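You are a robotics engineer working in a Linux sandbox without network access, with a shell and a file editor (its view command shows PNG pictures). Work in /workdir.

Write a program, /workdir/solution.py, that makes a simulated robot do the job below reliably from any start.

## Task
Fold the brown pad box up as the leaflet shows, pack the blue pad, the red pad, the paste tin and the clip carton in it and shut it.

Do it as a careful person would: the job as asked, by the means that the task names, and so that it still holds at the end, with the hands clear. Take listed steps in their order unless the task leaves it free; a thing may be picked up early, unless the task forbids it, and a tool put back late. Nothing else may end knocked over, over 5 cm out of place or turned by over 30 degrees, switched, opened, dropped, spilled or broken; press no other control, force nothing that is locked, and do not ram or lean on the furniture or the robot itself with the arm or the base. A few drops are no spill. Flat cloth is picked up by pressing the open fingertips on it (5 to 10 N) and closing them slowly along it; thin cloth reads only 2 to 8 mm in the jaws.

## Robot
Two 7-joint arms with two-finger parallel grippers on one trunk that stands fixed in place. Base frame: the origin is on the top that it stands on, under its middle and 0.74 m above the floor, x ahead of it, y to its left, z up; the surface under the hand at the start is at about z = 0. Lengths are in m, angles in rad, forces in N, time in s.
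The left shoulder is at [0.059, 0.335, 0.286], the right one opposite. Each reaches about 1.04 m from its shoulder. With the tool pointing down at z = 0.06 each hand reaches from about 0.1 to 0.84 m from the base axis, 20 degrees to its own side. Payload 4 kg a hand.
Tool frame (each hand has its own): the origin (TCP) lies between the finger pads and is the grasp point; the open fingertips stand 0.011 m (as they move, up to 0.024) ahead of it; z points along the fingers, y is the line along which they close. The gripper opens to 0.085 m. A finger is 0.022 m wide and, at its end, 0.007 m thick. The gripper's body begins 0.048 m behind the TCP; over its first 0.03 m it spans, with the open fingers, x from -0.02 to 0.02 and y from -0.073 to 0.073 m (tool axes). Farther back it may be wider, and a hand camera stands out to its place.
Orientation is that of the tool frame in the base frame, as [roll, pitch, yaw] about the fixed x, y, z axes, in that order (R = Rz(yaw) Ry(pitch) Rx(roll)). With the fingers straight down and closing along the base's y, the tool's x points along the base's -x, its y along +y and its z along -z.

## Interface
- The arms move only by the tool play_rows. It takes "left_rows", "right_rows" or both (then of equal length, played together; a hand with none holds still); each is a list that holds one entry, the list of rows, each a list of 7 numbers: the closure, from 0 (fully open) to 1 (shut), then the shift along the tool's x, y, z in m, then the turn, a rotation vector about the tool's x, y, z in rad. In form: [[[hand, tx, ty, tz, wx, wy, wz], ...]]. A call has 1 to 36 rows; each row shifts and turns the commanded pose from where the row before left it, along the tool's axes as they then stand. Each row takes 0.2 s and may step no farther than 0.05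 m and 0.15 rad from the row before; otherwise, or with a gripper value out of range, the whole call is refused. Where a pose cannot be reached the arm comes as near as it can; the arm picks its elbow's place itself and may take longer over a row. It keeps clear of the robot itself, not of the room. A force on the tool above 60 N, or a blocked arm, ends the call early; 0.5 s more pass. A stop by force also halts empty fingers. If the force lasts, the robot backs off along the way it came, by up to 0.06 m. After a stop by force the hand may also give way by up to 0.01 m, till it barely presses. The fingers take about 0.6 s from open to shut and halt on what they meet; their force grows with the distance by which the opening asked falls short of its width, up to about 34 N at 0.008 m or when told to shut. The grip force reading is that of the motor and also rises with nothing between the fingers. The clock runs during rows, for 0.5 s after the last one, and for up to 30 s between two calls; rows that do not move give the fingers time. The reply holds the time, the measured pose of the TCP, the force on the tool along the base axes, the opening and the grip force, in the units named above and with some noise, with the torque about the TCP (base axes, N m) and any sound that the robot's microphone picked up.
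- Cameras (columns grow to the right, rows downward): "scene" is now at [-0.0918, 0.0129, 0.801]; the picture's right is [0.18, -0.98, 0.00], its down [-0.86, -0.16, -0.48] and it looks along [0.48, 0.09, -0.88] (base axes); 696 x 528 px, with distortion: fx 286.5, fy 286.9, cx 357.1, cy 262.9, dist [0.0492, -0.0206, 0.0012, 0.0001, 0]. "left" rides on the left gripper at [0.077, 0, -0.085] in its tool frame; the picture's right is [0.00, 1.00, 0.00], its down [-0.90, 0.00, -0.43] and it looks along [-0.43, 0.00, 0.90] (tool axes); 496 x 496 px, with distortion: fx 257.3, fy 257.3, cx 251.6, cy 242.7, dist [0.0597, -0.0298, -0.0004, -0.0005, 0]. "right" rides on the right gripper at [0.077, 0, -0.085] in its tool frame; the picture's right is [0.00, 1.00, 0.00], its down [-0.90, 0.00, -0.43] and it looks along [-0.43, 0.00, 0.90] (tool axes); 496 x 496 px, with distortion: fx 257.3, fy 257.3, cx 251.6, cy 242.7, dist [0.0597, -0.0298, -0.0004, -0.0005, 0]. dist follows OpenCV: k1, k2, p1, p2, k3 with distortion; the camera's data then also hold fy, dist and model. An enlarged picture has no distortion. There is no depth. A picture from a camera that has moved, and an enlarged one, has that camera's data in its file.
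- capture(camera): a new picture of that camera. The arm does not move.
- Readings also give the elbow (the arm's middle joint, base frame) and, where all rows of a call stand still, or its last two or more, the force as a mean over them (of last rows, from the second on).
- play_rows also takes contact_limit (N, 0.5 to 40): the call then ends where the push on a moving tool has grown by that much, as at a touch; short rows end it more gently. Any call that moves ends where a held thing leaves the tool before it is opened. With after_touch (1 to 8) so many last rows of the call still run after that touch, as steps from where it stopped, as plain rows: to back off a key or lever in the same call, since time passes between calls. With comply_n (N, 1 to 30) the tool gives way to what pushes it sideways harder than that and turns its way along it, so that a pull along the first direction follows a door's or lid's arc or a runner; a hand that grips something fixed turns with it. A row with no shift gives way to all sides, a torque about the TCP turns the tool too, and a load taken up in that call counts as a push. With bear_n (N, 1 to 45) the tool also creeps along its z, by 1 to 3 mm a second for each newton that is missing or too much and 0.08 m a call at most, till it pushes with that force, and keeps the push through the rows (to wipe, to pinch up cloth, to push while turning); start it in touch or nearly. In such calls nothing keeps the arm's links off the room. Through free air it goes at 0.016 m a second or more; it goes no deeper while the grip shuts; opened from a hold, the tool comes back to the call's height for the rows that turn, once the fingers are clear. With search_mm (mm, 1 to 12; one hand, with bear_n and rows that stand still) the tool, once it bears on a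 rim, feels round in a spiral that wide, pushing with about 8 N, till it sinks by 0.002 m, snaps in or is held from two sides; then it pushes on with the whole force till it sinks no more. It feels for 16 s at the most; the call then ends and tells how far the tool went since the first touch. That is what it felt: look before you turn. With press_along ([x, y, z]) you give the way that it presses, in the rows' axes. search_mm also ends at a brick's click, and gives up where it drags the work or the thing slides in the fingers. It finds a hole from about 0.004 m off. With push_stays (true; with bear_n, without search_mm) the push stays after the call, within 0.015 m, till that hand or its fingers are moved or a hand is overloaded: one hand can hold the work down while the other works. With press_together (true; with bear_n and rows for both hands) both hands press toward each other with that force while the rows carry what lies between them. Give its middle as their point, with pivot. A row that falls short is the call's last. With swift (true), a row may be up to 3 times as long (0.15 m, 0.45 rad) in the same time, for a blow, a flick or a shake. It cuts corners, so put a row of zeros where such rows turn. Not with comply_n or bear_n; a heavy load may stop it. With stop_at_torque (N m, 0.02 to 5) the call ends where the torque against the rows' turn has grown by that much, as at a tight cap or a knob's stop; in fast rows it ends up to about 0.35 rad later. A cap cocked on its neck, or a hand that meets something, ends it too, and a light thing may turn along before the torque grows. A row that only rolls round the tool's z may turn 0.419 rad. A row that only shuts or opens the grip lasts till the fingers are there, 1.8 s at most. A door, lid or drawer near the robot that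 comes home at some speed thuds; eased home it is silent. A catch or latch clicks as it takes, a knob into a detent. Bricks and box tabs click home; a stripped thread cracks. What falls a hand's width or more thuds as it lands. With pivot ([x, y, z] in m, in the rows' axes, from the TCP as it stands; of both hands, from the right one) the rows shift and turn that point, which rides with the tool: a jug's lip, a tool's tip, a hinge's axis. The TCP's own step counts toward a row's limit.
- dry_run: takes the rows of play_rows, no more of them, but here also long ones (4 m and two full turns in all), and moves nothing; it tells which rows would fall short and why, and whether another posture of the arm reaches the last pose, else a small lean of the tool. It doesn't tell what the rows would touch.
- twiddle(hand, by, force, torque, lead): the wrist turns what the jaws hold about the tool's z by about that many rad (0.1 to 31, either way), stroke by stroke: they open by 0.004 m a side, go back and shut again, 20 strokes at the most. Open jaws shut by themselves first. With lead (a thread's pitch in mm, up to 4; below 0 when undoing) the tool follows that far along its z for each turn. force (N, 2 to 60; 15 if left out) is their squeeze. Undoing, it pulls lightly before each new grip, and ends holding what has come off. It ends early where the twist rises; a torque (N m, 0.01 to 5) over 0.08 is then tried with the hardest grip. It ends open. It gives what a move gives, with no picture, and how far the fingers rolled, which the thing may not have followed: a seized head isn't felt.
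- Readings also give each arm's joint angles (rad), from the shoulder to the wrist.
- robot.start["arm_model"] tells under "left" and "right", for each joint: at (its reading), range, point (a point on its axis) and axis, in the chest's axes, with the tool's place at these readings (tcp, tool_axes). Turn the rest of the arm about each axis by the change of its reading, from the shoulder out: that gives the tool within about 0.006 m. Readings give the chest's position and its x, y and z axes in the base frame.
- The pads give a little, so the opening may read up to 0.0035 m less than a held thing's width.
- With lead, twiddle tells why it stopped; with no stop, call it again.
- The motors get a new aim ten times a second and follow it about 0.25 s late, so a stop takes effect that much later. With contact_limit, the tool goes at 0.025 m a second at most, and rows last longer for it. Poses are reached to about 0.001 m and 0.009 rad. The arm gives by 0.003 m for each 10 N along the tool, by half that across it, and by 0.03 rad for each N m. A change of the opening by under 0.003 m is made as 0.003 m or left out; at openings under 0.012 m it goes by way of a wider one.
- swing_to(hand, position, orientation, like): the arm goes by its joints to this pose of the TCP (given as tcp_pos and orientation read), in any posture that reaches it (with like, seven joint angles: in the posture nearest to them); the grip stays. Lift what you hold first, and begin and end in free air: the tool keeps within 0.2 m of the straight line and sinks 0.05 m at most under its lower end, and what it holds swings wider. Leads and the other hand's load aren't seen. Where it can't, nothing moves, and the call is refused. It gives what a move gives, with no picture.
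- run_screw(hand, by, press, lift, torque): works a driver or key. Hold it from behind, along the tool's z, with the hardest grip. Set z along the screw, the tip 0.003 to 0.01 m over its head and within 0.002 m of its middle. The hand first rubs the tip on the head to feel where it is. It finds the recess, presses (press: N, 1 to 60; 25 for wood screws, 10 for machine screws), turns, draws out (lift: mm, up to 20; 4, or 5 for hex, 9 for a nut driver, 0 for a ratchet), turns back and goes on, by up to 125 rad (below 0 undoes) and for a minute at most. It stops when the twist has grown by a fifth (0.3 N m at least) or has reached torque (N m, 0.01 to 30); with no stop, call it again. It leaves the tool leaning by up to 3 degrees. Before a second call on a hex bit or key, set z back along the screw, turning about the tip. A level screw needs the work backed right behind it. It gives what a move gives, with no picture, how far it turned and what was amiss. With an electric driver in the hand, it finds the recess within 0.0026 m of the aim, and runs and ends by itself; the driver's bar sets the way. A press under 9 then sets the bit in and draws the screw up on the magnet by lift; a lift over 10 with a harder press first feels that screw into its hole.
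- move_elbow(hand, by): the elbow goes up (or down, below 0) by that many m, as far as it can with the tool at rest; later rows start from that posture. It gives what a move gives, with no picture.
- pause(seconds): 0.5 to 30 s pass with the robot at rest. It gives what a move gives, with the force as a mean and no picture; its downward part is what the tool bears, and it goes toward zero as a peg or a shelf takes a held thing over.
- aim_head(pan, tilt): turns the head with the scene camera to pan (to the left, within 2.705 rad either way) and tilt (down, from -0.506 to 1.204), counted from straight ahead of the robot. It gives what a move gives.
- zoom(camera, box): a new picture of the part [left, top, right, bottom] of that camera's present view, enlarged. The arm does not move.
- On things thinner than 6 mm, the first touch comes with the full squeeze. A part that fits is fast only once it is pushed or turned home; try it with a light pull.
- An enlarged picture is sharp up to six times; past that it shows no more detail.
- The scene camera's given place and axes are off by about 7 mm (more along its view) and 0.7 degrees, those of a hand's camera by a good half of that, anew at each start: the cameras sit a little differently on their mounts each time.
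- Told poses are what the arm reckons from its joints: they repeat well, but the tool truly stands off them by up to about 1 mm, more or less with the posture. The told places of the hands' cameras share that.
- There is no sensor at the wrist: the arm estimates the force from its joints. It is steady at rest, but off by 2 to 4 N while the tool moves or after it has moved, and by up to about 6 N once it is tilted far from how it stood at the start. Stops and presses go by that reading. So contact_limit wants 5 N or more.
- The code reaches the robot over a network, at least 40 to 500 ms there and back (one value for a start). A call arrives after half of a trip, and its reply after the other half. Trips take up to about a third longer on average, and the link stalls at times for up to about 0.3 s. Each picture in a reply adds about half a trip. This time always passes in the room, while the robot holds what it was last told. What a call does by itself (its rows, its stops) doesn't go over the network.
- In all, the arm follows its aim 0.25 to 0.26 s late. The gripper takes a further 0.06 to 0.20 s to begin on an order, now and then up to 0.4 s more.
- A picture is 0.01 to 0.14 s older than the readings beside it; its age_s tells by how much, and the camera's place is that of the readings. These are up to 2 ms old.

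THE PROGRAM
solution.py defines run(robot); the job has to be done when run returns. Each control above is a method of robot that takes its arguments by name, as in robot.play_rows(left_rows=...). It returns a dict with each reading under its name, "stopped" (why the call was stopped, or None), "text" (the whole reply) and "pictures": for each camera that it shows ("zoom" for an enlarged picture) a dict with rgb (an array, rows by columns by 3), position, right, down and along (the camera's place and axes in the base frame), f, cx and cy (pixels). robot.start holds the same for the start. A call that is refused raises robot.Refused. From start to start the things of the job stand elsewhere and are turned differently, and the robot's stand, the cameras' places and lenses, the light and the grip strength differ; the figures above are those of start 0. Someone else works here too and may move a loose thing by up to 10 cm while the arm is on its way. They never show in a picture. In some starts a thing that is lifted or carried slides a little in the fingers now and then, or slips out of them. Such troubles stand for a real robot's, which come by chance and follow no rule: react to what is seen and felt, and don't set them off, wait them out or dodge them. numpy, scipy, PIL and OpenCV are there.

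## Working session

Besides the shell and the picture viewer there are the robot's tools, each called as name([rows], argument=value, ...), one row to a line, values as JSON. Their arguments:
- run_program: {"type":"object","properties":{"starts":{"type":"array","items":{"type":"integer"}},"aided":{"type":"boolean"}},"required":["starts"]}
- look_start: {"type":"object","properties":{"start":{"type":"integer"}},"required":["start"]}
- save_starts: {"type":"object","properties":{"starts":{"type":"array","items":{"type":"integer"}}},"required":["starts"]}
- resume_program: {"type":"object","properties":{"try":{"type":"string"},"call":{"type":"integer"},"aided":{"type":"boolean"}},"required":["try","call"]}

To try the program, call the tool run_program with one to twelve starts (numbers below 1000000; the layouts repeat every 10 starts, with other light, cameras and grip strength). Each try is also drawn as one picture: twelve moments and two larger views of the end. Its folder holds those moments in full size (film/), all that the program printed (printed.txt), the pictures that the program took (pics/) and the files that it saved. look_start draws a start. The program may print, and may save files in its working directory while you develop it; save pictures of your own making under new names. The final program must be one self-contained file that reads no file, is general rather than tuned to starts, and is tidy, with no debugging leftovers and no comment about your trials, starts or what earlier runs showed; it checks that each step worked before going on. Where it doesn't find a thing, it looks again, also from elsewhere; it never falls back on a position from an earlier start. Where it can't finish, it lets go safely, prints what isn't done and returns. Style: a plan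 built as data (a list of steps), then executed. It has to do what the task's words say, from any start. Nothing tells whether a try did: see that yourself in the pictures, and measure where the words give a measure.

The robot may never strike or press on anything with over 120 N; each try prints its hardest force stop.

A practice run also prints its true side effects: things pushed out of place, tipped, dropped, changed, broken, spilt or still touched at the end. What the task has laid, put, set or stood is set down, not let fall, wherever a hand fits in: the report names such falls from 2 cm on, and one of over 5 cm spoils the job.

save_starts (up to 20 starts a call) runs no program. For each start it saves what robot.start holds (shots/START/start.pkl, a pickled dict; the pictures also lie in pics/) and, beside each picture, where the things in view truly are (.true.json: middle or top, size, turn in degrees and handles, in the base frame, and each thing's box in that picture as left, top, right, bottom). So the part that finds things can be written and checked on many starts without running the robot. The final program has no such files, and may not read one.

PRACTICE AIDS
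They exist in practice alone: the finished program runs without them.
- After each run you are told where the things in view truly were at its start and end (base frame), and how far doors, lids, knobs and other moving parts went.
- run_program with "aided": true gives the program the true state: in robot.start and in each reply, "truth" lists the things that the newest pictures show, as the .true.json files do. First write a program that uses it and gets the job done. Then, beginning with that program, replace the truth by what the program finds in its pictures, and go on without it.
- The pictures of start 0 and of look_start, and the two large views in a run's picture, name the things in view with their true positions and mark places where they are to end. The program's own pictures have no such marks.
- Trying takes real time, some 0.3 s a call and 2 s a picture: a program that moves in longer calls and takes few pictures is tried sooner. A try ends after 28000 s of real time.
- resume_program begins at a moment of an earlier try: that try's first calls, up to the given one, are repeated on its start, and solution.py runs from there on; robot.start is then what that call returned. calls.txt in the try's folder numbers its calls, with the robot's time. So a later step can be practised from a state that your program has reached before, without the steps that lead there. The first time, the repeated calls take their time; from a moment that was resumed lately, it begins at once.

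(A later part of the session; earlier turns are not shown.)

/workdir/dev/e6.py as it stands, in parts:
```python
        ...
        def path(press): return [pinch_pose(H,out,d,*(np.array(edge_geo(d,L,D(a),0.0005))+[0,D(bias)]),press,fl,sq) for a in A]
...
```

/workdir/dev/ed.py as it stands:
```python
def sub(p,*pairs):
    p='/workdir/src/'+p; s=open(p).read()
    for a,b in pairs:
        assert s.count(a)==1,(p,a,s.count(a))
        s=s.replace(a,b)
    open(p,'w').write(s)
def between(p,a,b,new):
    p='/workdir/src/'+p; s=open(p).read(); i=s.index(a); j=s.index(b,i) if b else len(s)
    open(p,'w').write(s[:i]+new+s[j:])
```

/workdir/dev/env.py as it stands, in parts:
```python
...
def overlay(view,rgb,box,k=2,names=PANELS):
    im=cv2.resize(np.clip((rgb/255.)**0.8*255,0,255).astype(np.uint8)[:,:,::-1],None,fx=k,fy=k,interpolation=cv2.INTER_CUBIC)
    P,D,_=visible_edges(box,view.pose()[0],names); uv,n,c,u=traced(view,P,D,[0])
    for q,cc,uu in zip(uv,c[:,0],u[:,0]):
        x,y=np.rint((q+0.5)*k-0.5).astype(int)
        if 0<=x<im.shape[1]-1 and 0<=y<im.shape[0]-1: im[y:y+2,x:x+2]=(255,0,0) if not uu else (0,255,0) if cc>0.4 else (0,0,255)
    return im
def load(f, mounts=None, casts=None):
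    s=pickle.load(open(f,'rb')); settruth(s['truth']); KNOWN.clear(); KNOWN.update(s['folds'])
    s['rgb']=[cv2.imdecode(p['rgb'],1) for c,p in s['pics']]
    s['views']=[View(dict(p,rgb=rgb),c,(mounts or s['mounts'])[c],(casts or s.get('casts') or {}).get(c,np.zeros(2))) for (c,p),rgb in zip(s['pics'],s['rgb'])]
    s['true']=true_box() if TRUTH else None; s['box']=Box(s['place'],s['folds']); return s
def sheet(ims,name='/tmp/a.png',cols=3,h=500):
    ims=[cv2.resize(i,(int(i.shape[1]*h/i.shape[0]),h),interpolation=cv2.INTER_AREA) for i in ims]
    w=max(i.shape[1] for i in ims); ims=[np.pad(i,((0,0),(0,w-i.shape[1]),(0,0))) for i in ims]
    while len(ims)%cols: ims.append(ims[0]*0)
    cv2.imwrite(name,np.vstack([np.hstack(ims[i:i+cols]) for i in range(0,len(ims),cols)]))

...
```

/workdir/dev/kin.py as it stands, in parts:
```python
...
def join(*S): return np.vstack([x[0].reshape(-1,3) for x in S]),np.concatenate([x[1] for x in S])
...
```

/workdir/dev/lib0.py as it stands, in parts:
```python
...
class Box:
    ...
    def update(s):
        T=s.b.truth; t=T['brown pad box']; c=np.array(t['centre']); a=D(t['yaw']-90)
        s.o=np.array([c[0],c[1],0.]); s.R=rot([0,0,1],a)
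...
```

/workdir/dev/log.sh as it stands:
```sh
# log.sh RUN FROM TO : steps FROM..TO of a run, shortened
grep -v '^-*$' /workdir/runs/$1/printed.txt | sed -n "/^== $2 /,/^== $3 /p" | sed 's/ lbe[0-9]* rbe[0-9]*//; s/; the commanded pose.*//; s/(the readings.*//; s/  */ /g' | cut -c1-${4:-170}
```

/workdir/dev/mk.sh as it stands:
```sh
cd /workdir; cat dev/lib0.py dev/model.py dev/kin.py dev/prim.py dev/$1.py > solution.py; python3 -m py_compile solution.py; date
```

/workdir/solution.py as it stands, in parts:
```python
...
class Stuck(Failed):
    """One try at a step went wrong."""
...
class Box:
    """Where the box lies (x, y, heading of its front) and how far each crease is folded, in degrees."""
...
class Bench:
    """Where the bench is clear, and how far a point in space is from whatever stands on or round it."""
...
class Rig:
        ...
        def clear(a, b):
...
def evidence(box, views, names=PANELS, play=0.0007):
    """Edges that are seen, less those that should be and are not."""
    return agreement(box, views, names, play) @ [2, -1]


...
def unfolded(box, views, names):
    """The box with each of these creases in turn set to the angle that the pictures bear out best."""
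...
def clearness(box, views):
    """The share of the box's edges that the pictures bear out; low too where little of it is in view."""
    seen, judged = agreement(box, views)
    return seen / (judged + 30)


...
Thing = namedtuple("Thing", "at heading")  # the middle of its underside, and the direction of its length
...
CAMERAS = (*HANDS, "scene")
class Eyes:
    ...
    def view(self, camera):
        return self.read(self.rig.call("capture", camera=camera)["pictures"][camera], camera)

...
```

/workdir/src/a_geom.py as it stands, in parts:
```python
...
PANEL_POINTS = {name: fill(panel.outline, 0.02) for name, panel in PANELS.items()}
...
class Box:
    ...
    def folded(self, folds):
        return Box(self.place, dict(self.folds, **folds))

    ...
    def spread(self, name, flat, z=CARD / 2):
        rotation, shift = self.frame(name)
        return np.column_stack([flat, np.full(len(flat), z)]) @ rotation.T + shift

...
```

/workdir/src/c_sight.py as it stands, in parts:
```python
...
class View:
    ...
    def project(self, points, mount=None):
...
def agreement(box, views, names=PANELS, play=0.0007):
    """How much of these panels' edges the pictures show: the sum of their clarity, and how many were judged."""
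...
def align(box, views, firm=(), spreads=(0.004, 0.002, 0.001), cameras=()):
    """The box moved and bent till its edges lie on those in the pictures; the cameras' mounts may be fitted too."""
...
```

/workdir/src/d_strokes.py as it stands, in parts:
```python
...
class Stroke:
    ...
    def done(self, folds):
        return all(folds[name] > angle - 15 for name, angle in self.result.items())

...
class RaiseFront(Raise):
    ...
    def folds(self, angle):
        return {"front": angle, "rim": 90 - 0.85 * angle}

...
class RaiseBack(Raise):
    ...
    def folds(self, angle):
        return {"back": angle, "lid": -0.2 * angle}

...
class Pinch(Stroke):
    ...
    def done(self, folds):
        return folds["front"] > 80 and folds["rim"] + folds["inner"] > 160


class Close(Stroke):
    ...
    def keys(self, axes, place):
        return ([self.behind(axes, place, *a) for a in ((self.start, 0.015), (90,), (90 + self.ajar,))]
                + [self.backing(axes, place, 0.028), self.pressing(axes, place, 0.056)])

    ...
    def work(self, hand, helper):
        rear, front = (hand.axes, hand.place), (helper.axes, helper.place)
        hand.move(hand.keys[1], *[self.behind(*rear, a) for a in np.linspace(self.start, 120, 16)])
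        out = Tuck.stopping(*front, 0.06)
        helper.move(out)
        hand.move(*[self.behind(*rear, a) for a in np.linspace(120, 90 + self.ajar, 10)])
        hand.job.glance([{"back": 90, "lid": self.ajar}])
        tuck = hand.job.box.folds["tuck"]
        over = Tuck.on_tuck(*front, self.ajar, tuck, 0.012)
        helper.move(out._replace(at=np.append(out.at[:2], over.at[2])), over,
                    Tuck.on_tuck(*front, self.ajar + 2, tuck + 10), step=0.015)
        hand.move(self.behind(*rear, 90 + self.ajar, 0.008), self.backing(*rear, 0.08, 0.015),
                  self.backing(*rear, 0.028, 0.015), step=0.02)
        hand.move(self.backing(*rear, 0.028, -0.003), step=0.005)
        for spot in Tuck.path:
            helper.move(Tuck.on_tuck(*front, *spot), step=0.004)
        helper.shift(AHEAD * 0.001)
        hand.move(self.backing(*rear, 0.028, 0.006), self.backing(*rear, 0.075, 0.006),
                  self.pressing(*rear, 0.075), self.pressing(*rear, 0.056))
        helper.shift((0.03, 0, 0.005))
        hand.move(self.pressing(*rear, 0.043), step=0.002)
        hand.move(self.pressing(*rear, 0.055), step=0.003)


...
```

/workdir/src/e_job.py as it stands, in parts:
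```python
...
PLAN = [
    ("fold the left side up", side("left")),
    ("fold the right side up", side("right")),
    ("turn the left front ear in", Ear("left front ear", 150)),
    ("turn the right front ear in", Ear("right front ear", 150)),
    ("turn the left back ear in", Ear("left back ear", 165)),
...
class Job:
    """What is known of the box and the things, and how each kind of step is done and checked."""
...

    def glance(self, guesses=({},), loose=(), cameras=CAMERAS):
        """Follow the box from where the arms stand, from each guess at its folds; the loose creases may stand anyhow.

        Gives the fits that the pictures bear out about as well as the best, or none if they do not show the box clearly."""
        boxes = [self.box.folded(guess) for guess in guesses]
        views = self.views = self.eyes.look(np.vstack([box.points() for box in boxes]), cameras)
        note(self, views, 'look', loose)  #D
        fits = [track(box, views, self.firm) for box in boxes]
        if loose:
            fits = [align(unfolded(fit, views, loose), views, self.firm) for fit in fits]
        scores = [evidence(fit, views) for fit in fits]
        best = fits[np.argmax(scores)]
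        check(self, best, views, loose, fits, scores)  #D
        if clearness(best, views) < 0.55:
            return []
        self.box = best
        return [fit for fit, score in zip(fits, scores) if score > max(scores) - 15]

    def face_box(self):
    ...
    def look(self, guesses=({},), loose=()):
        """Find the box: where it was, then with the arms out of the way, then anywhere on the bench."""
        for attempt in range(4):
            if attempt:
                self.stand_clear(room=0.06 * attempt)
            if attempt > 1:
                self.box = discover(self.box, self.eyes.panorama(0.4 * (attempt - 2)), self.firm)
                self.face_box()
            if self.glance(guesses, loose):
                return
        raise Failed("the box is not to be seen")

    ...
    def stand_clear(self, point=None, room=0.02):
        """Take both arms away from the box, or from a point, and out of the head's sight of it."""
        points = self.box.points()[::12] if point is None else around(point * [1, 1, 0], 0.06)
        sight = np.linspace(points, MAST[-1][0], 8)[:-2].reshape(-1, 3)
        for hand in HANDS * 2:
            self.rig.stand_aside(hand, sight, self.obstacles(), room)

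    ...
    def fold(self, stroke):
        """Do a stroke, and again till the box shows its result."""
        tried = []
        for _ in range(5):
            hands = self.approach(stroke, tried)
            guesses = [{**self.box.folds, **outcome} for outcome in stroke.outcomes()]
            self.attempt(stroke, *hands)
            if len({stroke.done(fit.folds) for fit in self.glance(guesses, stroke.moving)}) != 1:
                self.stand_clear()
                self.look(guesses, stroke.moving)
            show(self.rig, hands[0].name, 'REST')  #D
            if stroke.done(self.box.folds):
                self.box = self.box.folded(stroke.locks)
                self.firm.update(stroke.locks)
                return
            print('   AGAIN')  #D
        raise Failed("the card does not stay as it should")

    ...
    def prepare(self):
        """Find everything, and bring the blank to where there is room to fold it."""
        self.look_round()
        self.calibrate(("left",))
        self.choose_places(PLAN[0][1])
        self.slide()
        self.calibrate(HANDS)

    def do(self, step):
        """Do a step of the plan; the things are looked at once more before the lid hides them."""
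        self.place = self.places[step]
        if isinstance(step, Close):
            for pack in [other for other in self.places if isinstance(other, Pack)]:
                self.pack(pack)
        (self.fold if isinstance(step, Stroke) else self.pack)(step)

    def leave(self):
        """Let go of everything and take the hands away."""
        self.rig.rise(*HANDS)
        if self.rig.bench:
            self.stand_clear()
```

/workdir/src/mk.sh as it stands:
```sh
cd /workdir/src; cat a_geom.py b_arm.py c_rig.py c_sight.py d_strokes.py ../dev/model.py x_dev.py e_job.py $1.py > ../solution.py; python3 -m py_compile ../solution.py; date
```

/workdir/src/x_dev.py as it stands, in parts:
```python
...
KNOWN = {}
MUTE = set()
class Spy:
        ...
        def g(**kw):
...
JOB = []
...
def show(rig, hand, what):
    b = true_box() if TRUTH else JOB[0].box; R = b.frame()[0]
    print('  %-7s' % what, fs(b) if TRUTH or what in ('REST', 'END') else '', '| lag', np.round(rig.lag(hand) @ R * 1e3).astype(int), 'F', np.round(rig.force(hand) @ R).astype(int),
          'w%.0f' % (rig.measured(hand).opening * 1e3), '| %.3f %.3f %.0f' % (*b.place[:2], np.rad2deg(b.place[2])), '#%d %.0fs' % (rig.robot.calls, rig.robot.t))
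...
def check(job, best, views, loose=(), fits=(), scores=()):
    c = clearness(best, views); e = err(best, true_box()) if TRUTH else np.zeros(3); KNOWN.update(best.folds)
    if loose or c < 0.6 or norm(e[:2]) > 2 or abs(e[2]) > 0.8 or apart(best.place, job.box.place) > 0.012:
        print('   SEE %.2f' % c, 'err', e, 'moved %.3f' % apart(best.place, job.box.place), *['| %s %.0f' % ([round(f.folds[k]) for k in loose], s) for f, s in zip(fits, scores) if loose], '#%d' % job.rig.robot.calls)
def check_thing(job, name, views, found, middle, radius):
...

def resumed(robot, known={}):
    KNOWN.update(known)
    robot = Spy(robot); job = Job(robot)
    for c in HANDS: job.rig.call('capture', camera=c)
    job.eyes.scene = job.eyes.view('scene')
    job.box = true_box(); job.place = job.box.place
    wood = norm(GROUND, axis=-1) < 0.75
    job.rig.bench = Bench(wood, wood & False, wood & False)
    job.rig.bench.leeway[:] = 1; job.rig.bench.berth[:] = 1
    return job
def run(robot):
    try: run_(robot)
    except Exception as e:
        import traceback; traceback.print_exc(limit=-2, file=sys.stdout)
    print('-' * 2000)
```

```bash
cd /workdir; cat > dev/sum.sh <<'E'
# sum.sh RUN : troubles of each start
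for d in /workdir/runs/$1_start*; do echo "## ${d##*/}"; awk '/^== /{k=$2} /AGAIN|STOP|refused|^  the |no tow|Traceback|Error|>>/{print "[" k "]" substr($0,1,100)}' $d/printed.txt | grep -v "held thing\|as was asked\|touch\|click" | sed 's/  */ /g; s/row [0-9]*/row/g; s/it found no way there; nothing moved//' | uniq -c | sed 's/^ *//' | head -${2:-14}; done
E
sh dev/sum.sh 056; grep -v '^-*$' runs/056_start22/printed.txt | sed -n '/^places/,/^== 0/p' | cut -c1-200; for n in 20 21 22 27 29; do grep -A1 work1680 runs/056_start$n/printed.txt | cut -c1-100; done
```

```text
## 056_start20
6 [1] refused swing_to 
## 056_start21
6 [16] refused swing_to 
## 056_start22
1 [] STOP stopped in row (right hand): the force on the tool passed its limit at 60 N (the readings
6 [1] refused swing_to 
6 [16] refused swing_to 
1 [17] AGAIN
## 056_start25
4 [0] >> left hand out of reach, approached as far as the arm can: row (row: the arm would meet th
5 [1] refused swing_to 
1 [2] >> left hand out of reach, approached as far as the arm can: row (row: the arm would meet th
24 [3] refused swing_to 
35 [12] refused swing_to 
5 [17] AGAIN
1 [17]Traceback (most recent call last):
## 056_start27
1 [] no tow 6 [-0.2 -0.175 1.309] [-0.275 -0.225 2.356]
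3 [] >> left hand out of reach, approached as far as the arm can: row (row: the arm would meet th
2 [3] AGAIN
12 [12] refused swing_to 
## 056_start29
6 [1] refused swing_to 
1 [12] AGAIN
places 1.8989249699944004 68 301 69s [0.  0.  0.3 0.  0.  0.  0.  0.  0.  0.  0.  0.  0.  0.  0.  0.  0.  0. ]
   from 0 [  0.375  -0.2   -45.003]
slide [ 0.293 -0.037  6.092] -> [ 0.375 -0.2    5.498] [('left', (-0.2, -0.09)), ('right', (0.135, -0.09))] 0.5
  sett1320  | lag [0 0 0] F [-1 -1  1] w0 | 0.294 -0.037 -11 #37 126s
  sett1320  | lag [-1  0  0] F [0 2 1] w0 | 0.294 -0.037 -11 #40 130s
   STOP stopped in row 17 (right hand): the force on the tool passed its limit at 60 N (the readings are from after the stop); the commanded pose is now the measured one
  drag     | lag [0 0 0] F [0 0 2] w0 | 0.344 -0.108 -24 #44 137s
  drag     | lag [0 0 0] F [0 2 2] w0 | 0.344 -0.108 -24 #44 137s
   SEE 0.79 err [-1.3  0.5  0.1] moved 0.172 #49
slide [ 0.343 -0.107  5.866] -> [ 0.375 -0.2    5.498] [('left', (-0.2, -0.09)), ('right', (0.135, -0.09))] 0.3
  sett1320  | lag [ 0  0 -1] F [ 0 -1  2] w0 | 0.344 -0.108 -24 #57 152s
  sett1320  | lag [ 0 -1 -1] F [-1  0  3] w0 | 0.344 -0.108 -24 #60 156s
  drag     | lag [-1 -3  5] F [-4 -3 11] w0 | 0.377 -0.178 -39 #64 164s
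  drag     | lag [1 3 5] F [-3  5 10] w0 | 0.377 -0.178 -39 #64 164s
   SEE 0.79 err [-1.5 -0.7 -0.2] moved 0.042 #69
slide [ 0.375 -0.179  5.6  ] -> [ 0.375 -0.2    5.498] [('left', (-0.24, 0.07)), ('right', (0.135, -0.09))] 0.3
  sett1320  | lag [0 0 0] F [ 1 -1  2] w0 | 0.377 -0.179 -39 #77 180s
  sett1320  | lag [-1  0  0] F [0 0 2] w0 | 0.377 -0.179 -39 #79 183s
  drag     | lag [-1 -2  4] F [-5 -3 12] w0 | 0.379 -0.196 -43 #81 187s
  drag     | lag [1 3 4] F [-3  3  8] w0 | 0.379 -0.196 -43 #81 187s
  learn [0.98 0.97 0.97 0.98 0.98] 0.95
== 0 fold the left side up #105
  work1680 B91 L59 T45 | lag [1 0 2] F [3 2 4] w0 | 0.390 -0.199 -42 #603 923s
  work1684 B90 L62 T60 | lag [1 0 0] F [ 2 -1  2] w0 | 0.390 -0.199 -42 #607 927s
  work1680 B91 L59 T46 | lag [1 0 2] F [3 0 5] w0 | 0.375 -0.198 -44 #646 941s
  work1684 B89 L63 T59 | lag [0 0 0] F [3 2 1] w0 | 0.375 -0.198 -44 #650 945s
  work1680 B91 L60 T46 | lag [1 0 2] F [ 1 -1  6] w0 | 0.395 -0.205 -44 #637 1100s
  work1684 B90 L62 T57 | lag [1 0 1] F [1 0 3] w0 | 0.395 -0.205 -44 #641 1107s
--
  work1680 B87 L96 T83 | lag [0 0 0] F [ 0 -1  1] w0 | 0.383 -0.187 -48 #785 1313s
   SEE 0.55 err [0.8 0.4 0.5] moved 0.004 #788
  work1680 B91 L61 T45 | lag [0 0 1] F [1 0 1] w0 | -0.177 -0.223 1 #874 1563s
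   SEE 0.68 err [ 2.   0.7 -0.2] moved 0.001 #877
  work1680 B91 L60 T45 | lag [ 1 -1  1] F [ 0 -1  3] w0 | 0.376 -0.200 -44 #677 979s
   SEE 0.63 err [ 2.3 -0.5  0.2] moved 0.005 #680
```

```bash
cd /workdir; sed -n 38,46p runs/056_start22/calls.txt | cut -c1-250; sh dev/log.sh 056_start22 17 18 150 | sed -n '14,75p' | grep -v "work169[0]"; sh dev/log.sh 056_start27 3 4 150;  sh dev/log.sh 056_start29 12 13 150
```

```text
38 126.9 s play_rows
39 128.0 s play_rows
40 129.6 s play_rows
41 130.9 s play_rows
42 131.9 s play_rows
43 133.0 s play_rows
44 137.1 s play_rows
45 138.8 s play_rows
46 140.2 s play_rows
 costs ['1.3', '1.4', '1.4']
 left z[ 0.17 0. -0.98] x[-1. 0. -0.2] 0 c0.6 right z[-0.5 0.22 -0.84] x[-0. -1. -0.3] 0 c0.7
 swing off like by 0.21 [ 1.332 0.023 -0.255 2.131 0.262 1.014 1.044] [ 1.131 0.034 -0.463 2.123 0.273 1.021 1.034]
 SEE 0.74 err [-2.1 -0.4 -0.4] moved 0.000 #631
 sett1673 B24 T46 | lag [ 1 0 -1] F [ 4 -1 -2] w0 | 0.396 -0.206 -44 #632 1089s
 work1677 B91 L28 T46 | lag [-1 0 0] F [-1 -1 5] w0 | 0.395 -0.205 -44 #635 1096s
 work1679 B91 L28 T46 | lag [ 0 -1 0] F [-1 1 0] w0 | 0.395 -0.205 -44 #636 1098s
 work1680 B91 L60 T46 | lag [1 0 2] F [ 1 -1 6] w0 | 0.395 -0.205 -44 #637 1100s
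 work1684 B90 L62 T57 | lag [1 0 1] F [1 0 3] w0 | 0.395 -0.205 -44 #641 1107s
 work1686 B90 L63 T57 | lag [0 0 0] F [ 1 -2 1] w0 | 0.395 -0.205 -44 #642 1109s
 work1688 B91 L62 T61 | lag [-2 0 0] F [-5 -1 2] w0 | 0.396 -0.207 -44 #643 1111s
 work1692 B86 L81 T101 | lag [0 0 3] F [ 1 -1 7] w0 | 0.396 -0.207 -44 #651 1122s
 work1695 B87 L92 T88 | lag [3 0 4] F [ 4 -1 8] w0 | 0.401 -0.212 -44 #653 1125s
 work1696 B87 L92 T87 | lag [0 0 0] F [ 2 -2 0] w0 | 0.401 -0.212 -44 #654 1127s
 SEE 0.70 err [-2.4 1. 0.5] moved 0.008 | [103, 79, 80, 96, 94] 220 | [91, 90, 68, 59, 81] 294 #659
 REST B87 L92 T87 | lag [0 0 0] F [ 1 -1 0] w0 | 0.401 -0.212 -44 #659 1129s
 AGAIN
slide [ 0.4 -0.21 5.521] -> [ 0.375 -0.2 5.498] [('right', (-0.03, 0.119, 0.03))] 0.1
 SEE 0.73 err [-3.3 -0.6 -0. ] moved 0.002 #666
 perf1803 B87 L96 T85 | lag [ 0 1 13] F [-1 -5 28] w31 | 0.401 -0.211 -43 #667 1153s
 perf1805 B87 L96 T83 | lag [ 9 8 14] F [11 5 24] w0 | 0.399 -0.200 -40 #669 1157s
 SEE 0.69 err [-2.9 -1.9 -0.9] moved 0.034 #674
slide [ 0.395 -0.2 5.571] -> [ 0.375 -0.2 5.498] [('right', (-0.03, 0.119, 0.03))] 0.0
 SEE 0.66 err [-2.9 -1.6 -0.9] moved 0.000 #680
 perf1803 B87 L96 T83 | lag [ 0 1 13] F [-2 -5 28] w31 | 0.398 -0.200 -40 #681 1170s
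 perf1805 B87 L96 T83 | lag [ 6 10 14] F [ 6 8 23] w0 | 0.399 -0.195 -42 #683 1174s
 SEE 0.68 err [-3.5 -1.7 0.1] moved 0.032 #688
slide [ 0.395 -0.195 5.551] -> [ 0.375 -0.2 5.498] [('right', (-0.03, 0.119, 0.03))] 0.0
 SEE 0.68 err [-3.4 -1.5 0.1] moved 0.000 #694
 perf1803 B87 L96 T83 | lag [ 1 1 13] F [-2 -5 28] w31 | 0.399 -0.196 -42 #695 1188s
 perf1805 B87 L96 T83 | lag [ 4 11 14] F [ 4 10 23] w0 | 0.396 -0.194 -43 #697 1192s
 SEE 0.69 err [-2.5 -2.4 0.6] moved 0.027 #702
slide [ 0.392 -0.194 5.543] -> [ 0.375 -0.2 5.498] [('right', (-0.03, 0.119, 0.03))] 0.0
 SEE 0.68 err [-2.5 -1.8 0.6] moved 0.001 #708
 perf1803 B87 L96 T83 | lag [ 0 1 13] F [-2 -4 27] w31 | 0.395 -0.194 -43 #709 1205s
 perf1805 B87 L96 T83 | lag [ 2 12 14] F [ 1 13 21] w0 | 0.395 -0.191 -44 #711 1209s
 SEE 0.69 err [-3.1 -2.2 0.5] moved 0.023 #716
slide [ 0.39 -0.191 5.524] -> [ 0.375 -0.2 5.498] [('right', (-0.03, 0.119, 0.03))] 0.0
 SEE 0.68 err [-3. -1.8 0.6] moved 0.001 #722
 perf1803 B87 L96 T83 | lag [ 0 2 13] F [-3 -4 26] w31 | 0.394 -0.192 -44 #723 1222s
 perf1805 B87 L96 T83 | lag [ 2 11 13] F [ 0 9 23] w0 | 0.390 -0.190 -45 #725 1226s
 SEE 0.68 err [-2.8 -2.5 -0.2] moved 0.015 #730
slide [ 0.385 -0.191 5.494] -> [ 0.375 -0.2 5.498] [('right', (-0.03, 0.119, 0.03))] 0.0
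 SEE 0.68 err [-2.7 -1.6 -0.2] moved 0.001 #736
 perf1803 B87 L96 T83 | lag [ 0 1 13] F [-1 -4 28] w31 | 0.389 -0.191 -45 #737 1239s
 perf1805 B87 L96 T83 | lag [ 2 11 14] F [ 0 9 22] w0 | 0.390 -0.188 -46 #739 1243s
 SEE 0.70 err [-2.9 -2.2 0. ] moved 0.019 #744
slide [ 0.385 -0.188 5.481] -> [ 0.375 -0.2 5.498] [('right', (-0.03, 0.119, 0.03))] 0.0
 SEE 0.68 err [-2.8 -1.8 0. ] moved 0.001 #750
 perf1803 B87 L96 T83 | lag [ 0 1 13] F [-2 -4 28] w31 | 0.389 -0.189 -46 #751 1256s
 perf1805 B87 L96 T83 | lag [ 0 13 14] F [ 0 12 23] w0 | 0.388 -0.187 -47 #753 1260s
 SEE 0.69 err [-2.6 -2.9 0.3] moved 0.020 #758
slide [ 0.383 -0.188 5.468] -> [ 0.375 -0.2 5.498] [('right', (-0.03, 0.119, 0.03))] 0.0
 SEE 0.69 err [-2.6 -2.8 0.3] moved 0.000 #764
 perf1803 B87 L96 T83 | lag [ 0 1 13] F [-2 -4 26] w31 | 0.387 -0.188 -47 #765 1274s
 perf1805 B87 L96 T83 | lag [ 0 11 14] F [-1 10 22] w0 | 0.385 -0.188 -48 #767 1278s
== 3 turn the right front ear in #229
 costs ['1.4', '1.4', '1.7']
 right z[ 0. 0.17 -0.98] x[-0. -1. -0.2] None c1.1 left z[ 0.18 -0.18 -0.97] x[-0.7 -0.7 -0. ] (0, 0) c0.3
 dry left hand would fall short: row 1, 2, 3 (row 1: the arm would meet the other arm; short by 0.088 m and 0.0 rad; another posture of the arm reache
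slide [-0.203 -0.285 4.247] -> [-0.2 -0.275 4.189] [('right', (0, -0.119, 0.03))] 0.4
 perf1803 lS80 rS86 lfe76 rfe-33 lbe-22 rbe-33 | lag [-1 0 0] F [ 0 1 -2] w30 | -0.204 -0.286 -117 #242 485s
 perf1805 lS80 rS89 lfe76 rfe-33 lbe-22 rbe-33 | lag [0 0 0] F [ 1 1 -2] w3 | -0.201 -0.276 -121 #244 488s
 costs ['1.4', '1.4', '1.4']
 right z[ 0. 0. -1.] x[0. 1. 0.] None c0.6 left z[ 0.26 -0. -0.97] x[-0. -1. -0.] (-0.04, 0.07) c0.5
 sett1320 lS80 rS87 lfe76 rfe-33 lbe-22 rbe-33 | lag [0 0 0] F [ 2 1 -2] w0 | -0.201 -0.276 -120 #257 507s
 work1499 lS80 rS87 lfe76 rfe-33 lbe-22 rbe-33 | lag [ 0 0 -1] F [ 1 0 -1] w0 | -0.202 -0.278 -120 #264 514s
 work1500 lS80 rS84 lfe76 rfe149 lbe-22 rbe-33 | lag [0 0 0] F [ 1 2 -1] w0 | -0.202 -0.279 -120 #265 522s
 work1501 lS80 rS82 lfe76 rfe76 lbe-22 rbe-33 | lag [0 0 0] F [ 2 2 -1] w0 | -0.202 -0.279 -120 #266 523s
 SEE 0.72 err [-0.8 0.2 0. ] moved 0.000 | [-18] 260 | [70] 255 #271
 SEE 0.79 err [-1.2 0.5 0.1] moved 0.001 | [-18] 301 | [69] 293 #276
 REST lS80 rS82 lfe75 rfe76 lbe-22 rbe-33 | lag [0 0 0] F [ 0 2 -2] w0 | -0.202 -0.278 -120 #276 536s
 AGAIN
 costs ['1.4', '1.5', '1.5']
 right z[ 0. 0. -1.] x[-0. -1. 0.] None c0.8 left z[ 0.26 -0. -0.97] x[ 1. -0. 0.3] (0, 0.07) c0.4
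 swing off like by 0.19 [-2.211 -0.017 0.145 1.892 1.197 0.182 -2.904] [-2.405 -0.01 -0.044 1.885 1.176 0.177 -2.883]
 sett1320 lS80 rS82 lfe75 rfe76 lbe-22 rbe-33 | lag [0 0 0] F [3 2 0] w0 | -0.202 -0.278 -120 #288 563s
 work1499 lS80 rS82 lfe75 rfe76 lbe-22 rbe-33 | lag [-1 0 0] F [2 1 0] w0 | -0.202 -0.279 -120 #295 570s
 work1500 lS80 rS82 lfe75 rfe149 lbe-22 rbe-33 | lag [-1 0 0] F [1 3 0] w0 | -0.202 -0.280 -120 #296 577s
 work1501 lS80 rS81 lfe75 rfe80 lbe-22 rbe-33 | lag [0 0 0] F [ 1 0 -1] w0 | -0.203 -0.280 -120 #297 579s
 SEE 0.74 err [-0.5 0.2 -0.2] moved 0.001 | [-20] 283 | [79] 284 #302
 SEE 0.79 err [-0.6 0.2 -0.2] moved 0.000 | [-18] 308 | [75] 303 #310
 REST lS80 rS81 lfe75 rfe80 lbe-22 rbe-33 | lag [0 0 0] F [ 2 2 -2] w0 | -0.202 -0.279 -120 #310 600s
 AGAIN
 costs ['1.8', '1.9', '2.0']
 right z[-0.17 0. -0.98] x[ 0. 1. -0.] None c1.1 left z[ 0.18 -0.18 -0.97] x[-0.7 0.7 -0.3] (-0.04, 0) c0.5
 sett1320 lS80 rS81 lfe75 rfe80 lbe-22 rbe-33 | lag [ 0 0 -1] F [ 1 2 -3] w0 | -0.202 -0.279 -120 #323 633s
 work1499 lS80 rS81 lfe75 rfe80 lbe-22 rbe-33 | lag [0 0 0] F [ 1 1 -2] w0 | -0.203 -0.281 -120 #330 640s
 work1500 lS80 rS81 lfe75 rfe148 lbe-22 rbe-33 | lag [0 1 1] F [ 2 3 -1] w0 | -0.203 -0.282 -120 #331 648s
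 work1501 lS80 rS81 lfe75 rfe82 lbe-22 rbe-33 | lag [0 0 0] F [ 1 2 -1] w0 | -0.203 -0.282 -120 #332 649s
 SEE 0.66 err [-0.7 0.5 0.1] moved 0.001 | [-20] 198 | [73] 197 #337
 SEE 0.72 err [-0.9 0.5 0.1] moved 0.000 | [76] 297 | [75] 298 #345
 REST lS80 rS81 lfe75 rfe82 lbe-22 rbe-33 | lag [0 0 0] F [ 1 0 -2] w0 | -0.203 -0.281 -120 #345 673s
== 4 turn the left back ear in #345
== 12 raise the back wall #435
 costs ['2.0', '2.1', '2.1']
 right z[ 0.57 -0.11 -0.81] x[0.8 0.1 0.6] -1 c1.3 left z[-0.18 -0.18 -0.97] x[ 0.7 0.7 -0.3] (-0.04, 0) c0.4
 sett1320 T45 | lag [1 0 0] F [ 2 -1 1] w0 | 0.392 -0.210 -44 #443 664s
 work1526 T45 | lag [0 0 0] F [-1 0 1] w46 | 0.393 -0.211 -44 #450 670s
 work1527 T45 | lag [0 0 0] F [ 1 -1 1] w3 | 0.394 -0.212 -45 #451 683s
 STOP stopped in row 5 (right hand): the held thing left the tool
 work1528 T45 | lag [0 1 0] F [-2 0 0] w0 | 0.394 -0.213 -45 #454 689s
 work1529 T45 | lag [0 0 0] F [2 0 1] w0 | 0.394 -0.213 -45 #455 690s
 SEE 0.73 err [-1.3 -0.2 -0.1] moved 0.002 | [0, 0, 46, 102, 94] 335 | [-1, 0, 48, 97, 100] 344 #461
 REST T45 | lag [ 0 0 -1] F [-1 0 -1] w40 | 0.393 -0.212 -45 #461 693s
 AGAIN
 costs ['2.0', '2.1', '2.1']
 right z[ 0.42 -0.13 -0.9 ] x[-0.9 -0.1 -0.4] -1 c1.3 left z[-0. -0.26 -0.97] x[ 1. -0. 0.] (-0.04, 0) c0.4
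 sett1320 T45 | lag [1 0 0] F [ 3 -1 2] w0 | 0.393 -0.212 -45 #470 715s
 SEE 0.67 err [-2. -1. -0.1] moved 0.002 #476
 work1526 T45 | lag [1 0 0] F [0 0 0] w46 | 0.394 -0.214 -45 #477 722s
 work1527 T45 | lag [0 0 1] F [ 1 -1 0] w3 | 0.395 -0.214 -45 #478 724s
 work1528 B62 T45 | lag [-2 -1 0] F [-6 -1 -3] w3 | 0.397 -0.216 -45 #479 727s
 work1529 B40 L-3 T45 | lag [ 2 -1 0] F [ 6 -2 -8] w3 | 0.397 -0.216 -44 #480 728s
 SEE 0.71 err [-1.2 -0.7 -0.7] moved 0.004 | [24, -4, 50, 98, 99] 267 | [22, 0, 49, 101, 94] 290 #486
 REST B22 T45 | lag [0 0 0] F [ 0 0 -1] w41 | 0.395 -0.214 -43 #486 732s
== 13 pack the blue pad #486
```

```bash
cd /workdir; for n in 20 21 27; do grep -m3 "room" runs/056_start$n/printed.txt | cut -c1-170; done; sh dev/log.sh 056_start25 12 13 150 | grep -v refused | uniq | head -50 | awk 'NR<12 || !/room/'; cat > /tmp/x1.py <<'E'
import sys; sys.path.insert(0,'/workdir/dev')
from env import *
s=load('/workdir/runs/056_start27/snap_0276_look.pkl'); V=s['views']; b=align(s['true'],V)
ims=[]
for a in (-18,76):
    t=b.folded({'right front ear':a}); print(a,[agreement(t,[v],['right front ear'],0.0014).round(1) for v in V])
    v=V[-1]; uv=v.project(b.spread('right front ear',PANEL_POINTS['right front ear'])).mean(0)*2
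    im=overlay(v,s['rgb'][-1],t,2,['right front ear']); x,y=uv.astype(int); ims.append(im[max(y-170,0):y+170,max(x-170,0):x+170])
sheet(ims,cols=2,h=400)
E
python3 /tmp/x1.py
```

```text
    room [0.05  0.003] [ 0.771  0.712  0.024  1.435 -0.023  0.995 -1.597] [ 0.901  0.904  0.     1.034  0.     1.203 -1.759]
    room [0.05  0.002] [ 0.846  0.806  0.033  1.237 -0.031  1.098 -1.667] [ 0.901  0.904  0.     1.034  0.     1.203 -1.759]
    room [0.05  0.002] [ 0.846  0.806  0.033  1.237 -0.031  1.098 -1.667] [ 0.901  0.904  0.     1.034  0.     1.203 -1.759]
    room [0.05  0.023] [ 0.276  0.469 -0.141  1.937  0.089  0.742  1.885] [ 1.361  0.9    0.     1.017  0.     1.225 -1.291]
    room [0.057 0.023] [ 0.826  0.686 -0.056  1.475  0.033  0.986  0.307] [ 1.361  0.9    0.     1.017  0.     1.225 -1.291]
    room [0.057 0.023] [ 0.826  0.686 -0.056  1.475  0.033  0.986  0.307] [ 1.361  0.9    0.     1.017  0.     1.225 -1.291]
    room [ 0.082 -0.003] [ 2.354  0.134 -0.71   1.751 -0.044  1.855  2.48 ] [ 2.636  1.08  -0.397  1.054  0.007  1.776  2.849]
    room [ 0.04  -0.003] [ 2.456  0.63  -0.632  1.395  0.01   1.82   2.625] [ 2.636  1.08  -0.397  1.054  0.007  1.776  2.849]
    room [ 0.04  -0.003] [ 2.456  0.63  -0.632  1.395  0.01   1.82   2.625] [ 2.636  1.08  -0.397  1.054  0.007  1.776  2.849]
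== 12 raise the back wall #557
 costs ['3.5', '3.5', '6.5']
 right z[ 0.42 0. -0.91] x[-0.9 0. -0.4] -1 c2.2 left z[-0. -0.47 -0.88] x[ 1. -0. 0.] (-0.04, -0.035) c0.9
 swing off like by 0.45 [-0.916 0.009 -0.555 2.138 2.749 -0.965 0.175] [-0.47 -0.003 -0.108 2.148 2.743 -0.968 0.179]
 swing off like by 0.35 [-0.56 -0.01 -0.838 2.149 2.772 -1.016 0.155] [-0.215 -0.016 -0.502 2.156 2.774 -1.012 0.146]
 costs ['3.9', '4.6', '6.4']
 right z[ 0.42 0. -0.91] x[ 0.9 -0. 0.4] -1 c2.0 left z[-0. -0.64 -0.77] x[ 0. 0.8 -0.6] (0, -0.07) c1.4
 room [0.089 0.001] [ 2.822 0.154 -0.093 1.646 0.016 1.342 -0.586] [ 2.565 0.916 -0.437 1.203 0.126 1.463 2.569]
 room [0.062 0. ] [ 2.66 0.546 -0.325 1.419 0.099 1.408 0.965] [ 2.565 0.916 -0.437 1.203 0.126 1.463 2.569]
 room [0.03 0. ] [ 2.587 0.74 -0.433 1.309 0.143 1.438 1.74 ] [ 2.565 0.916 -0.437 1.203 0.126 1.463 2.569]
 room [0.011 0. ] [ 2.553 0.84 -0.487 1.253 0.171 1.456 2.126] [ 2.565 0.916 -0.437 1.203 0.126 1.463 2.569]
 costs ['4.4', '4.6', '7.0']
 right z[ 0.42 0. -0.91] x[ 0.9 -0. 0.4] -1 c2.7 left z[-0. -0.47 -0.88] x[ 1. -0. 0.] (-0.04, -0.035) c1.5
 costs ['5.1', '5.8', '7.2']
 right z[ 0.42 0. -0.91] x[-0.9 0. -0.4] -1 c3.0 left z[-0. -0.47 -0.88] x[-0. -0.9 0.5] (0, 0.035) c1.1
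places 5.535782932595925 80 234 78s [0. 0. 0. 0. 0. 0.]
 from 0 [ -0.175 -0.3 -60.004]
 from 1 [-0.15 -0.2 0. ]
slide [-0.193 -0.253 5.517] -> [-0.175 -0.3 5.236] [('right', (-0.03, -0.119, 0.03))] 0.4
 SEE 0.69 err [2.6 0.8 0.5] moved 0.007 #699
 perf1803 T45 | lag [0 0 0] F [ 1 -1 1] w30 | -0.192 -0.252 -43 #700 1311s
 perf1805 T45 | lag [0 1 0] F [0 1 0] w3 | -0.173 -0.296 -59 #702 1315s
 SEE 0.66 err [2.3 2. 0.4] moved 0.011 #707
slide [-0.17 -0.297 5.26 ] -> [-0.175 -0.3 5.236] [('right', (-0.03, -0.119, 0.03))] 0.1
 SEE 0.66 err [2.3 2.2 0.4] moved 0.000 #713
 perf1803 T45 | lag [0 1 0] F [1 0 1] w30 | -0.173 -0.296 -59 #714 1326s
 perf1805 T45 | lag [1 0 0] F [0 2 1] w3 | -0.176 -0.297 -60 #716 1329s
 SEE 0.67 err [2.5 1.6 0.3] moved 0.004 #721
 costs ['2.7', '2.7', '2.8']
 right z[ 0.26 0. -0.97] x[ 1. -0. 0.3] -1 c1.9 left z[-0. -0.26 -0.97] x[ 1. -0. 0.] (-0.04, 0) c0.4
-18 [array([0., 0.]), array([1.8, 2. ]), array([14.9, 18. ])]
76 [array([0., 0.]), array([0., 0.]), array([14.1, 23. ])]
```

View /tmp/a.png

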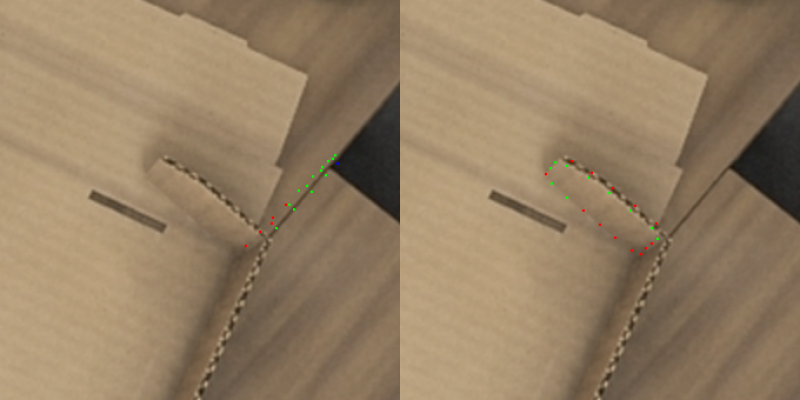

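```bash
cd /workdir/dev; python3 - <<'E'
from ed import *
sub('e_job.py',
('''        Gives the fits that the pictures bear out about as well as the best, or none if they do not show the box clearly."""''',
 '''        Gives the best fit and those that do about as well, or none if the pictures do not show the box clearly."""'''),
('''            fits = [align(unfolded(fit, views, loose), views, self.firm) for fit in fits]
        scores = [evidence(fit, views) for fit in fits]
        best = fits[np.argmax(scores)]
        check(self, best, views, loose, fits, scores)  #D
        if clearness(best, views) < 0.55:
            return []
        self.box = best
        return [fit for fit, score in zip(fits, scores) if score > max(scores) - 15]
''','''            fits += [align(unfolded(fit, views, loose), views, self.firm) for fit in fits]
        scores = np.array([evidence(fit, views) for fit in fits])
        check(self, fits[scores.argmax()], views, loose, fits, scores)  #D
        fits = [fits[n] for n in np.argsort(-scores) if scores[n] > scores.max() - 15]
        if clearness(fits[0], views) < least:
            return []
        self.box = fits[0]
        return fits
'''),
('def glance(self, guesses=({},), loose=(), cameras=CAMERAS):','def glance(self, guesses=({},), loose=(), cameras=CAMERAS, least=0.55):'),
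('''            if self.glance(guesses, loose):
                return
''','''            fits = self.glance(guesses, loose)
            if fits:
                return fits
'''),
('''            if len({stroke.done(fit.folds) for fit in self.glance(guesses, stroke.moving)}) != 1:
                self.stand_clear()
                self.look(guesses, stroke.moving)
            show(self.rig, hands[0].name, 'REST')  #D
            if stroke.done(self.box.folds):
                self.box = self.box.folded(stroke.locks)
                self.firm.update(stroke.locks)
                return
''','''            fits = self.glance(guesses, stroke.moving)
            if len({stroke.done(fit.folds) for fit in fits}) != 1:
                self.stand_clear()
                fits = self.look(guesses, stroke.moving)
            show(self.rig, hands[0].name, 'REST')  #D
            for fit in fits:
                if stroke.done(fit.folds):
                    self.box = fit.folded(stroke.locks)
                    self.firm.update(stroke.locks)
                    return
'''))
sub('d_strokes.py',
('((self.start, 0.015), (90,)','((self.start, 0.032), (90,)'),
('''        hand.job.glance([{"back": 90, "lid": self.ajar}])
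''','''        hand.job.glance([{}, {"back": 90, "lid": self.ajar}], least=0.45)
        if hand.job.box.folds["back"] < 75:
            raise Stuck("the lid did not come up")
'''))
sub('x_dev.py',
("for f, s in zip(fits, scores) if loose]","for f, s in zip(fits, scores) if loose and s > max(scores) - 30]"))
between('x_dev.py','def resumed(','def run(robot)','''def resumed(robot, blob):
    import base64, zlib
    s = pickle.loads(zlib.decompress(base64.b64decode(blob))); st = s['state']
    robot = Spy(robot); job = Job(robot); JOB.append(job); robot.calls = s['call']
    job.box = Box(s['place'], s['folds']); KNOWN.update(s['folds']); job.firm = s['firm']; job.rig.bench = Bench(*st['bench'])
    job.eyes.mounts, job.eyes.casts = s['mounts'], s['casts']
    job.things = {k: Thing(np.array(a), h) for k, (a, h) in st['things'].items()}; job.packed = {k: Thing(np.array(a), h) for k, (a, h) in st['packed'].items()}
    job.places = dict(zip([x for _, x in PLAN], map(np.array, st['places']))); job.place = job.box.place
    job.eyes.scene = job.eyes.view('scene')
    return job
def go_on(job, first, last=17):
    for k, (name, step) in enumerate(PLAN):
        if first <= k <= last:
            print('==', k, name, '#%d' % job.rig.robot.calls); job.doing = k
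            job.do(step)
        if k <= last: MUTE.update(p for p in getattr(step, 'result', ()) if 'wing' in p or k == 8)
        if k == 8 <= last: MUTE.update(('left back ear', 'right back ear'))
    job.leave()
    job.look(); MUTE.clear(); show(job.rig, 'left', 'END')
''')
E
cat > ../src/m1.py <<'E'
def run_(robot):
    job = Job(Spy(robot)); JOB.append(job)
    job.prepare()
    go_on(job, 0)
E
cat > mkres.py <<'E'
"""mkres.py RUN CALL 'code' : solution.py that goes on from a call of a run"""
import sys,glob,pickle,zlib,base64,os
run,call,code=sys.argv[1],int(sys.argv[2]),sys.argv[3]
f=[g for g in sorted(glob.glob(f'/workdir/runs/{run}/snap_*look.pkl')) if int(g.split('snap_')[1][:4])<=call+int(os.environ.get('AHEAD',0))][-1]
s=pickle.load(open(f,'rb')); s={k:s[k] for k in ('place','folds','firm','mounts','casts','state')}; s['call']=call
open('/workdir/src/mr.py','w').write('def run_(robot):\n    job = resumed(robot, %r); rig = job.rig\n'%base64.b64encode(zlib.compress(pickle.dumps(s))).decode()+''.join('    '+l+'\n' for l in code.split('\n')))
print(f); os.system('sh /workdir/src/mk.sh mr')
E
python3 mkres.py 056_start22 43 "for h in HANDS: print(h, rig.joints(h), rig.aim[h].at, rig.force(h))
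a = job.box.moved([0.293, -0.037, 6.092]); b = a.moved([0.375, -0.2, 5.498]); S = {'left': (-0.2, -0.09), 'right': (0.135, -0.09)}
P = {h: rig.aim[h] for h in HANDS}
for f in np.linspace(0, 1, 9)[1:6]:
    c = a.moved(a.place + f * (b.place - a.place))
    rig.play({h: [P[h]._replace(at=P[h].at + c.at(*S[h]) - a.at(*S[h]))] for h in HANDS}, 0.008)
    for h in HANDS: print(h, rig.joints(h).round(2), rig.lag(h) * 1e3, rig.force(h).round(0))"; grep -n "slide" -A3 ../runs/056_start20/printed.txt | head -12 | cut -c1-150
```

```text
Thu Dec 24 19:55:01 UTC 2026
/workdir/runs/056_start22/snap_0036_look.pkl
14:slide [ 0.307 -0.008  6.048] -> [ 0.375 -0.2    5.498] [('left', (-0.14, -0.09)), ('right', (0.135, 0))] 0.7
15-  sett1320  | lag [0 0 0] F [2 0 0] w0 | 0.308 -0.007 -13 #38 118s
16-  sett1320  | lag [ 0 -1  0] F [-1 -1  1] w0 | 0.308 -0.007 -13 #40 120s
17-  drag     | lag [-1 -1  3] F [0 0 9] w0 | 0.371 -0.145 -30 #44 128s
--
20:slide [ 0.369 -0.147  5.761] -> [ 0.375 -0.2    5.498] [('left', (-0.24, -0.07)), ('right', (0.135, -0.09))] 0.3
21-   SEE 0.82 err [-1.2 -1.9  0.1] moved 0.001 #56
22-  sett1320  | lag [0 1 0] F [2 1 1] w0 | 0.371 -0.146 -30 #57 141s
23-  sett1320  | lag [ 0  0 -1] F [ 0 -1  1] w0 | 0.371 -0.146 -30 #59 143s
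```

resume_program(try="056_start22", call=43, aided=true)

```text
start 22: the program ran to its end; ended at 142 s after 6 calls; force stops 0; side effects: pad box lid is still touched; picture: runs/057_start22/film.png
truly, at the start (base frame, m): brown pad box middle [0.294, -0.037, 0.002], turned 79.0 degrees; blue pad middle [0.418, 0.28, 0.021], turned 90.0 degrees; brown pad box inside top [0.293, -0.037, 0.003], turned 79.0 degrees; red pad middle [0.341, 0.283, 0.021], turned 85.0 degrees; paste tin middle [0.261, 0.285, 0.023], turned 96.0 degrees; clip carton middle [0.186, 0.288, 0.023], turned 92.0 degrees; brown pad box right front ear middle [0.407, 0.085, 0.002], turned to -0.0 degrees (shut 90.0, open 0.0); brown pad box front wall middle [0.379, -0.053, 0.002], turned to -0.0 degrees (shut 90.0, open 0.0); brown pad box wall top middle [0.403, -0.058, 0.002], turned to -0.0 degrees (shut 90.0, open 0.0); brown pad box right side middle [0.32, 0.101, 0.002], turned to 0.0 degrees (shut 90.0, open 0.0); brown pad box inner wall middle [0.427, -0.062, 0.002], turned to -0.0 degrees (shut 90.0, open 0.0); brown pad box right back ear middle [0.237, 0.117, 0.002], turned to 0.0 degrees (shut 90.0, open 0.0); brown pad box back wall middle [0.21, -0.021, 0.002], turned to -0.0 degrees (shut 90.0, open 0.0); brown pad box left front ear middle [0.355, -0.191, 0.002], turned to -0.0 degrees (shut 90.0, open 0.0); brown pad box left side middle [0.268, -0.175, 0.002], turned to 0.0 degrees (shut 90.0, open 0.0); brown pad box right lid wing middle [0.152, 0.122, 0.002], turned to 0.0 degrees (shut 90.0, open 0.0)
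truly, at the end (base frame, m): brown pad box middle [0.339, -0.109, 0.002], turned 65.0 degrees; blue pad middle [0.418, 0.28, 0.021], turned 90.0 degrees; red pad middle [0.341, 0.283, 0.021], turned 85.0 degrees; paste tin middle [0.261, 0.285, 0.023], turned 96.0 degrees; clip carton middle [0.186, 0.288, 0.023], turned 92.0 degrees; brown pad box left lid wing middle [0.131, -0.157, 0.002], turned to 0.2 degrees (shut 90.0, open 0.0); brown pad box left front ear middle [0.359, -0.273, 0.002], turned to 0.0 degrees (shut 90.0, open 0.0); brown pad box lid middle [0.188, -0.039, 0.002], turned to 0.0 degrees (shut 90.0, open 0.0); brown pad box lid flap middle [0.119, -0.007, 0.002], turned to 0.2 degrees (shut 90.0, open 0.0); brown pad box inner wall middle [0.461, -0.166, 0.002], turned to 0.1 degrees (shut 90.0, open 0.0); brown pad box wall top middle [0.439, -0.156, 0.002], turned to -0.1 degrees (shut 90.0, open 0.0); brown pad box back wall middle [0.261, -0.073, 0.002], turned to -0.0 degrees (shut 90.0, open 0.0); brown pad box front wall middle [0.417, -0.145, 0.002], turned to 0.0 degrees (shut 90.0, open 0.0); brown pad box left side middle [0.28, -0.237, 0.002], turned to 0.0 degrees (shut 90.0, open 0.0); brown pad box right lid wing middle [0.24, 0.08, 0.002], turned to 0.0 degrees (shut 90.0, open 0.0); brown pad box right back ear middle [0.32, 0.054, 0.002], turned to 0.0 degrees (shut 90.0, open 0.0)
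truly, parts that move: brown pad box right front ear turns from 90 (shut) to 0 (open) degrees: -0 at the start, -0 to -0 on the way, -0 at the end; brown pad box front wall turns from 90 (shut) to 0 (open) degrees: -0 at the start, -0.1 to -0 on the way, 0 at the end; brown pad box wall top turns from 90 (shut) to 0 (open) degrees: -0 at the start, -0.1 to -0 on the way, -0.1 at the end; brown pad box right side turns from 90 (shut) to 0 (open) degrees: 0 at the start, 0 to 0 on the way, 0 at the end; brown pad box inner wall turns from 90 (shut) to 0 (open) degrees: -0 at the start, -0 to 0.1 on the way, 0.1 at the end; brown pad box right back ear turns from 90 (shut) to 0 (open) degrees: 0 at the start, 0 to 0 on the way, 0 at the end; brown pad box back wall turns from 90 (shut) to 0 (open) degrees: -0 at the start, -0 to -0 on the way, -0 at the end; brown pad box left front ear turns from 90 (shut) to 0 (open) degrees: -0 at the start, -0 to -0 on the way, 0 at the end
.7  -0.01  1.9   0.01  0.53  0.28] [-0.8   -1.275  0.1  ] [-4.  1. 10.]
right [ 0.25  0.63 -0.03  2.13  0.03  0.39  1.09] [1.289 3.61  0.   ] [-0.  8. 11.]
left [ 1.43  0.71 -0.01  1.88  0.02  0.55  0.3 ] [-0.309 -0.974 -0.1  ] [-3. -0. 10.]
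right [ 0.16  0.62 -0.04  2.14  0.05  0.37  1.14] [2.22  3.592 0.1  ] [-1.  6. 11.]
left [ 1.4   0.72 -0.02  1.86  0.02  0.56  0.32] [-0.424 -1.094  0.2  ] [-4. -1. 10.]
right [ 0.08  0.62 -0.05  2.16  0.08  0.36  1.19] [ 1.176  0.687 -2.8  ] [-1.  2.  8.]
--------------------------------------------------------------------------------------------------------------------------------------------------------------------------------------------------------------------------------------------------------------------------------------------------------------------------------------------------------------------------------------------------------------------------------------------------------------------------------------------------------------------------------------------------------------------------------------------------------------------------------------------------------------------------------------------------------------------------------------------------------------------------------------------------------------------------------------------------------------------------------------------------------------------------------------------------------------------------------------------------------------------------------------------------------------------------------------------------------------------------------------------------------------------------------------------------------------------------------------------------------------------------------------------------------------------------------------------------------------------------------------------------------------------------------------------------------------------------------------------------------------------------------------------------------------------------------------------------------------------------------------------------------------------------------------------------------------------------------------------------------------------------------------------------------------------------------------------------------------------------------------------------------------------------------------------------------------------------------------------------------------------------------------------------------------------------------
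```

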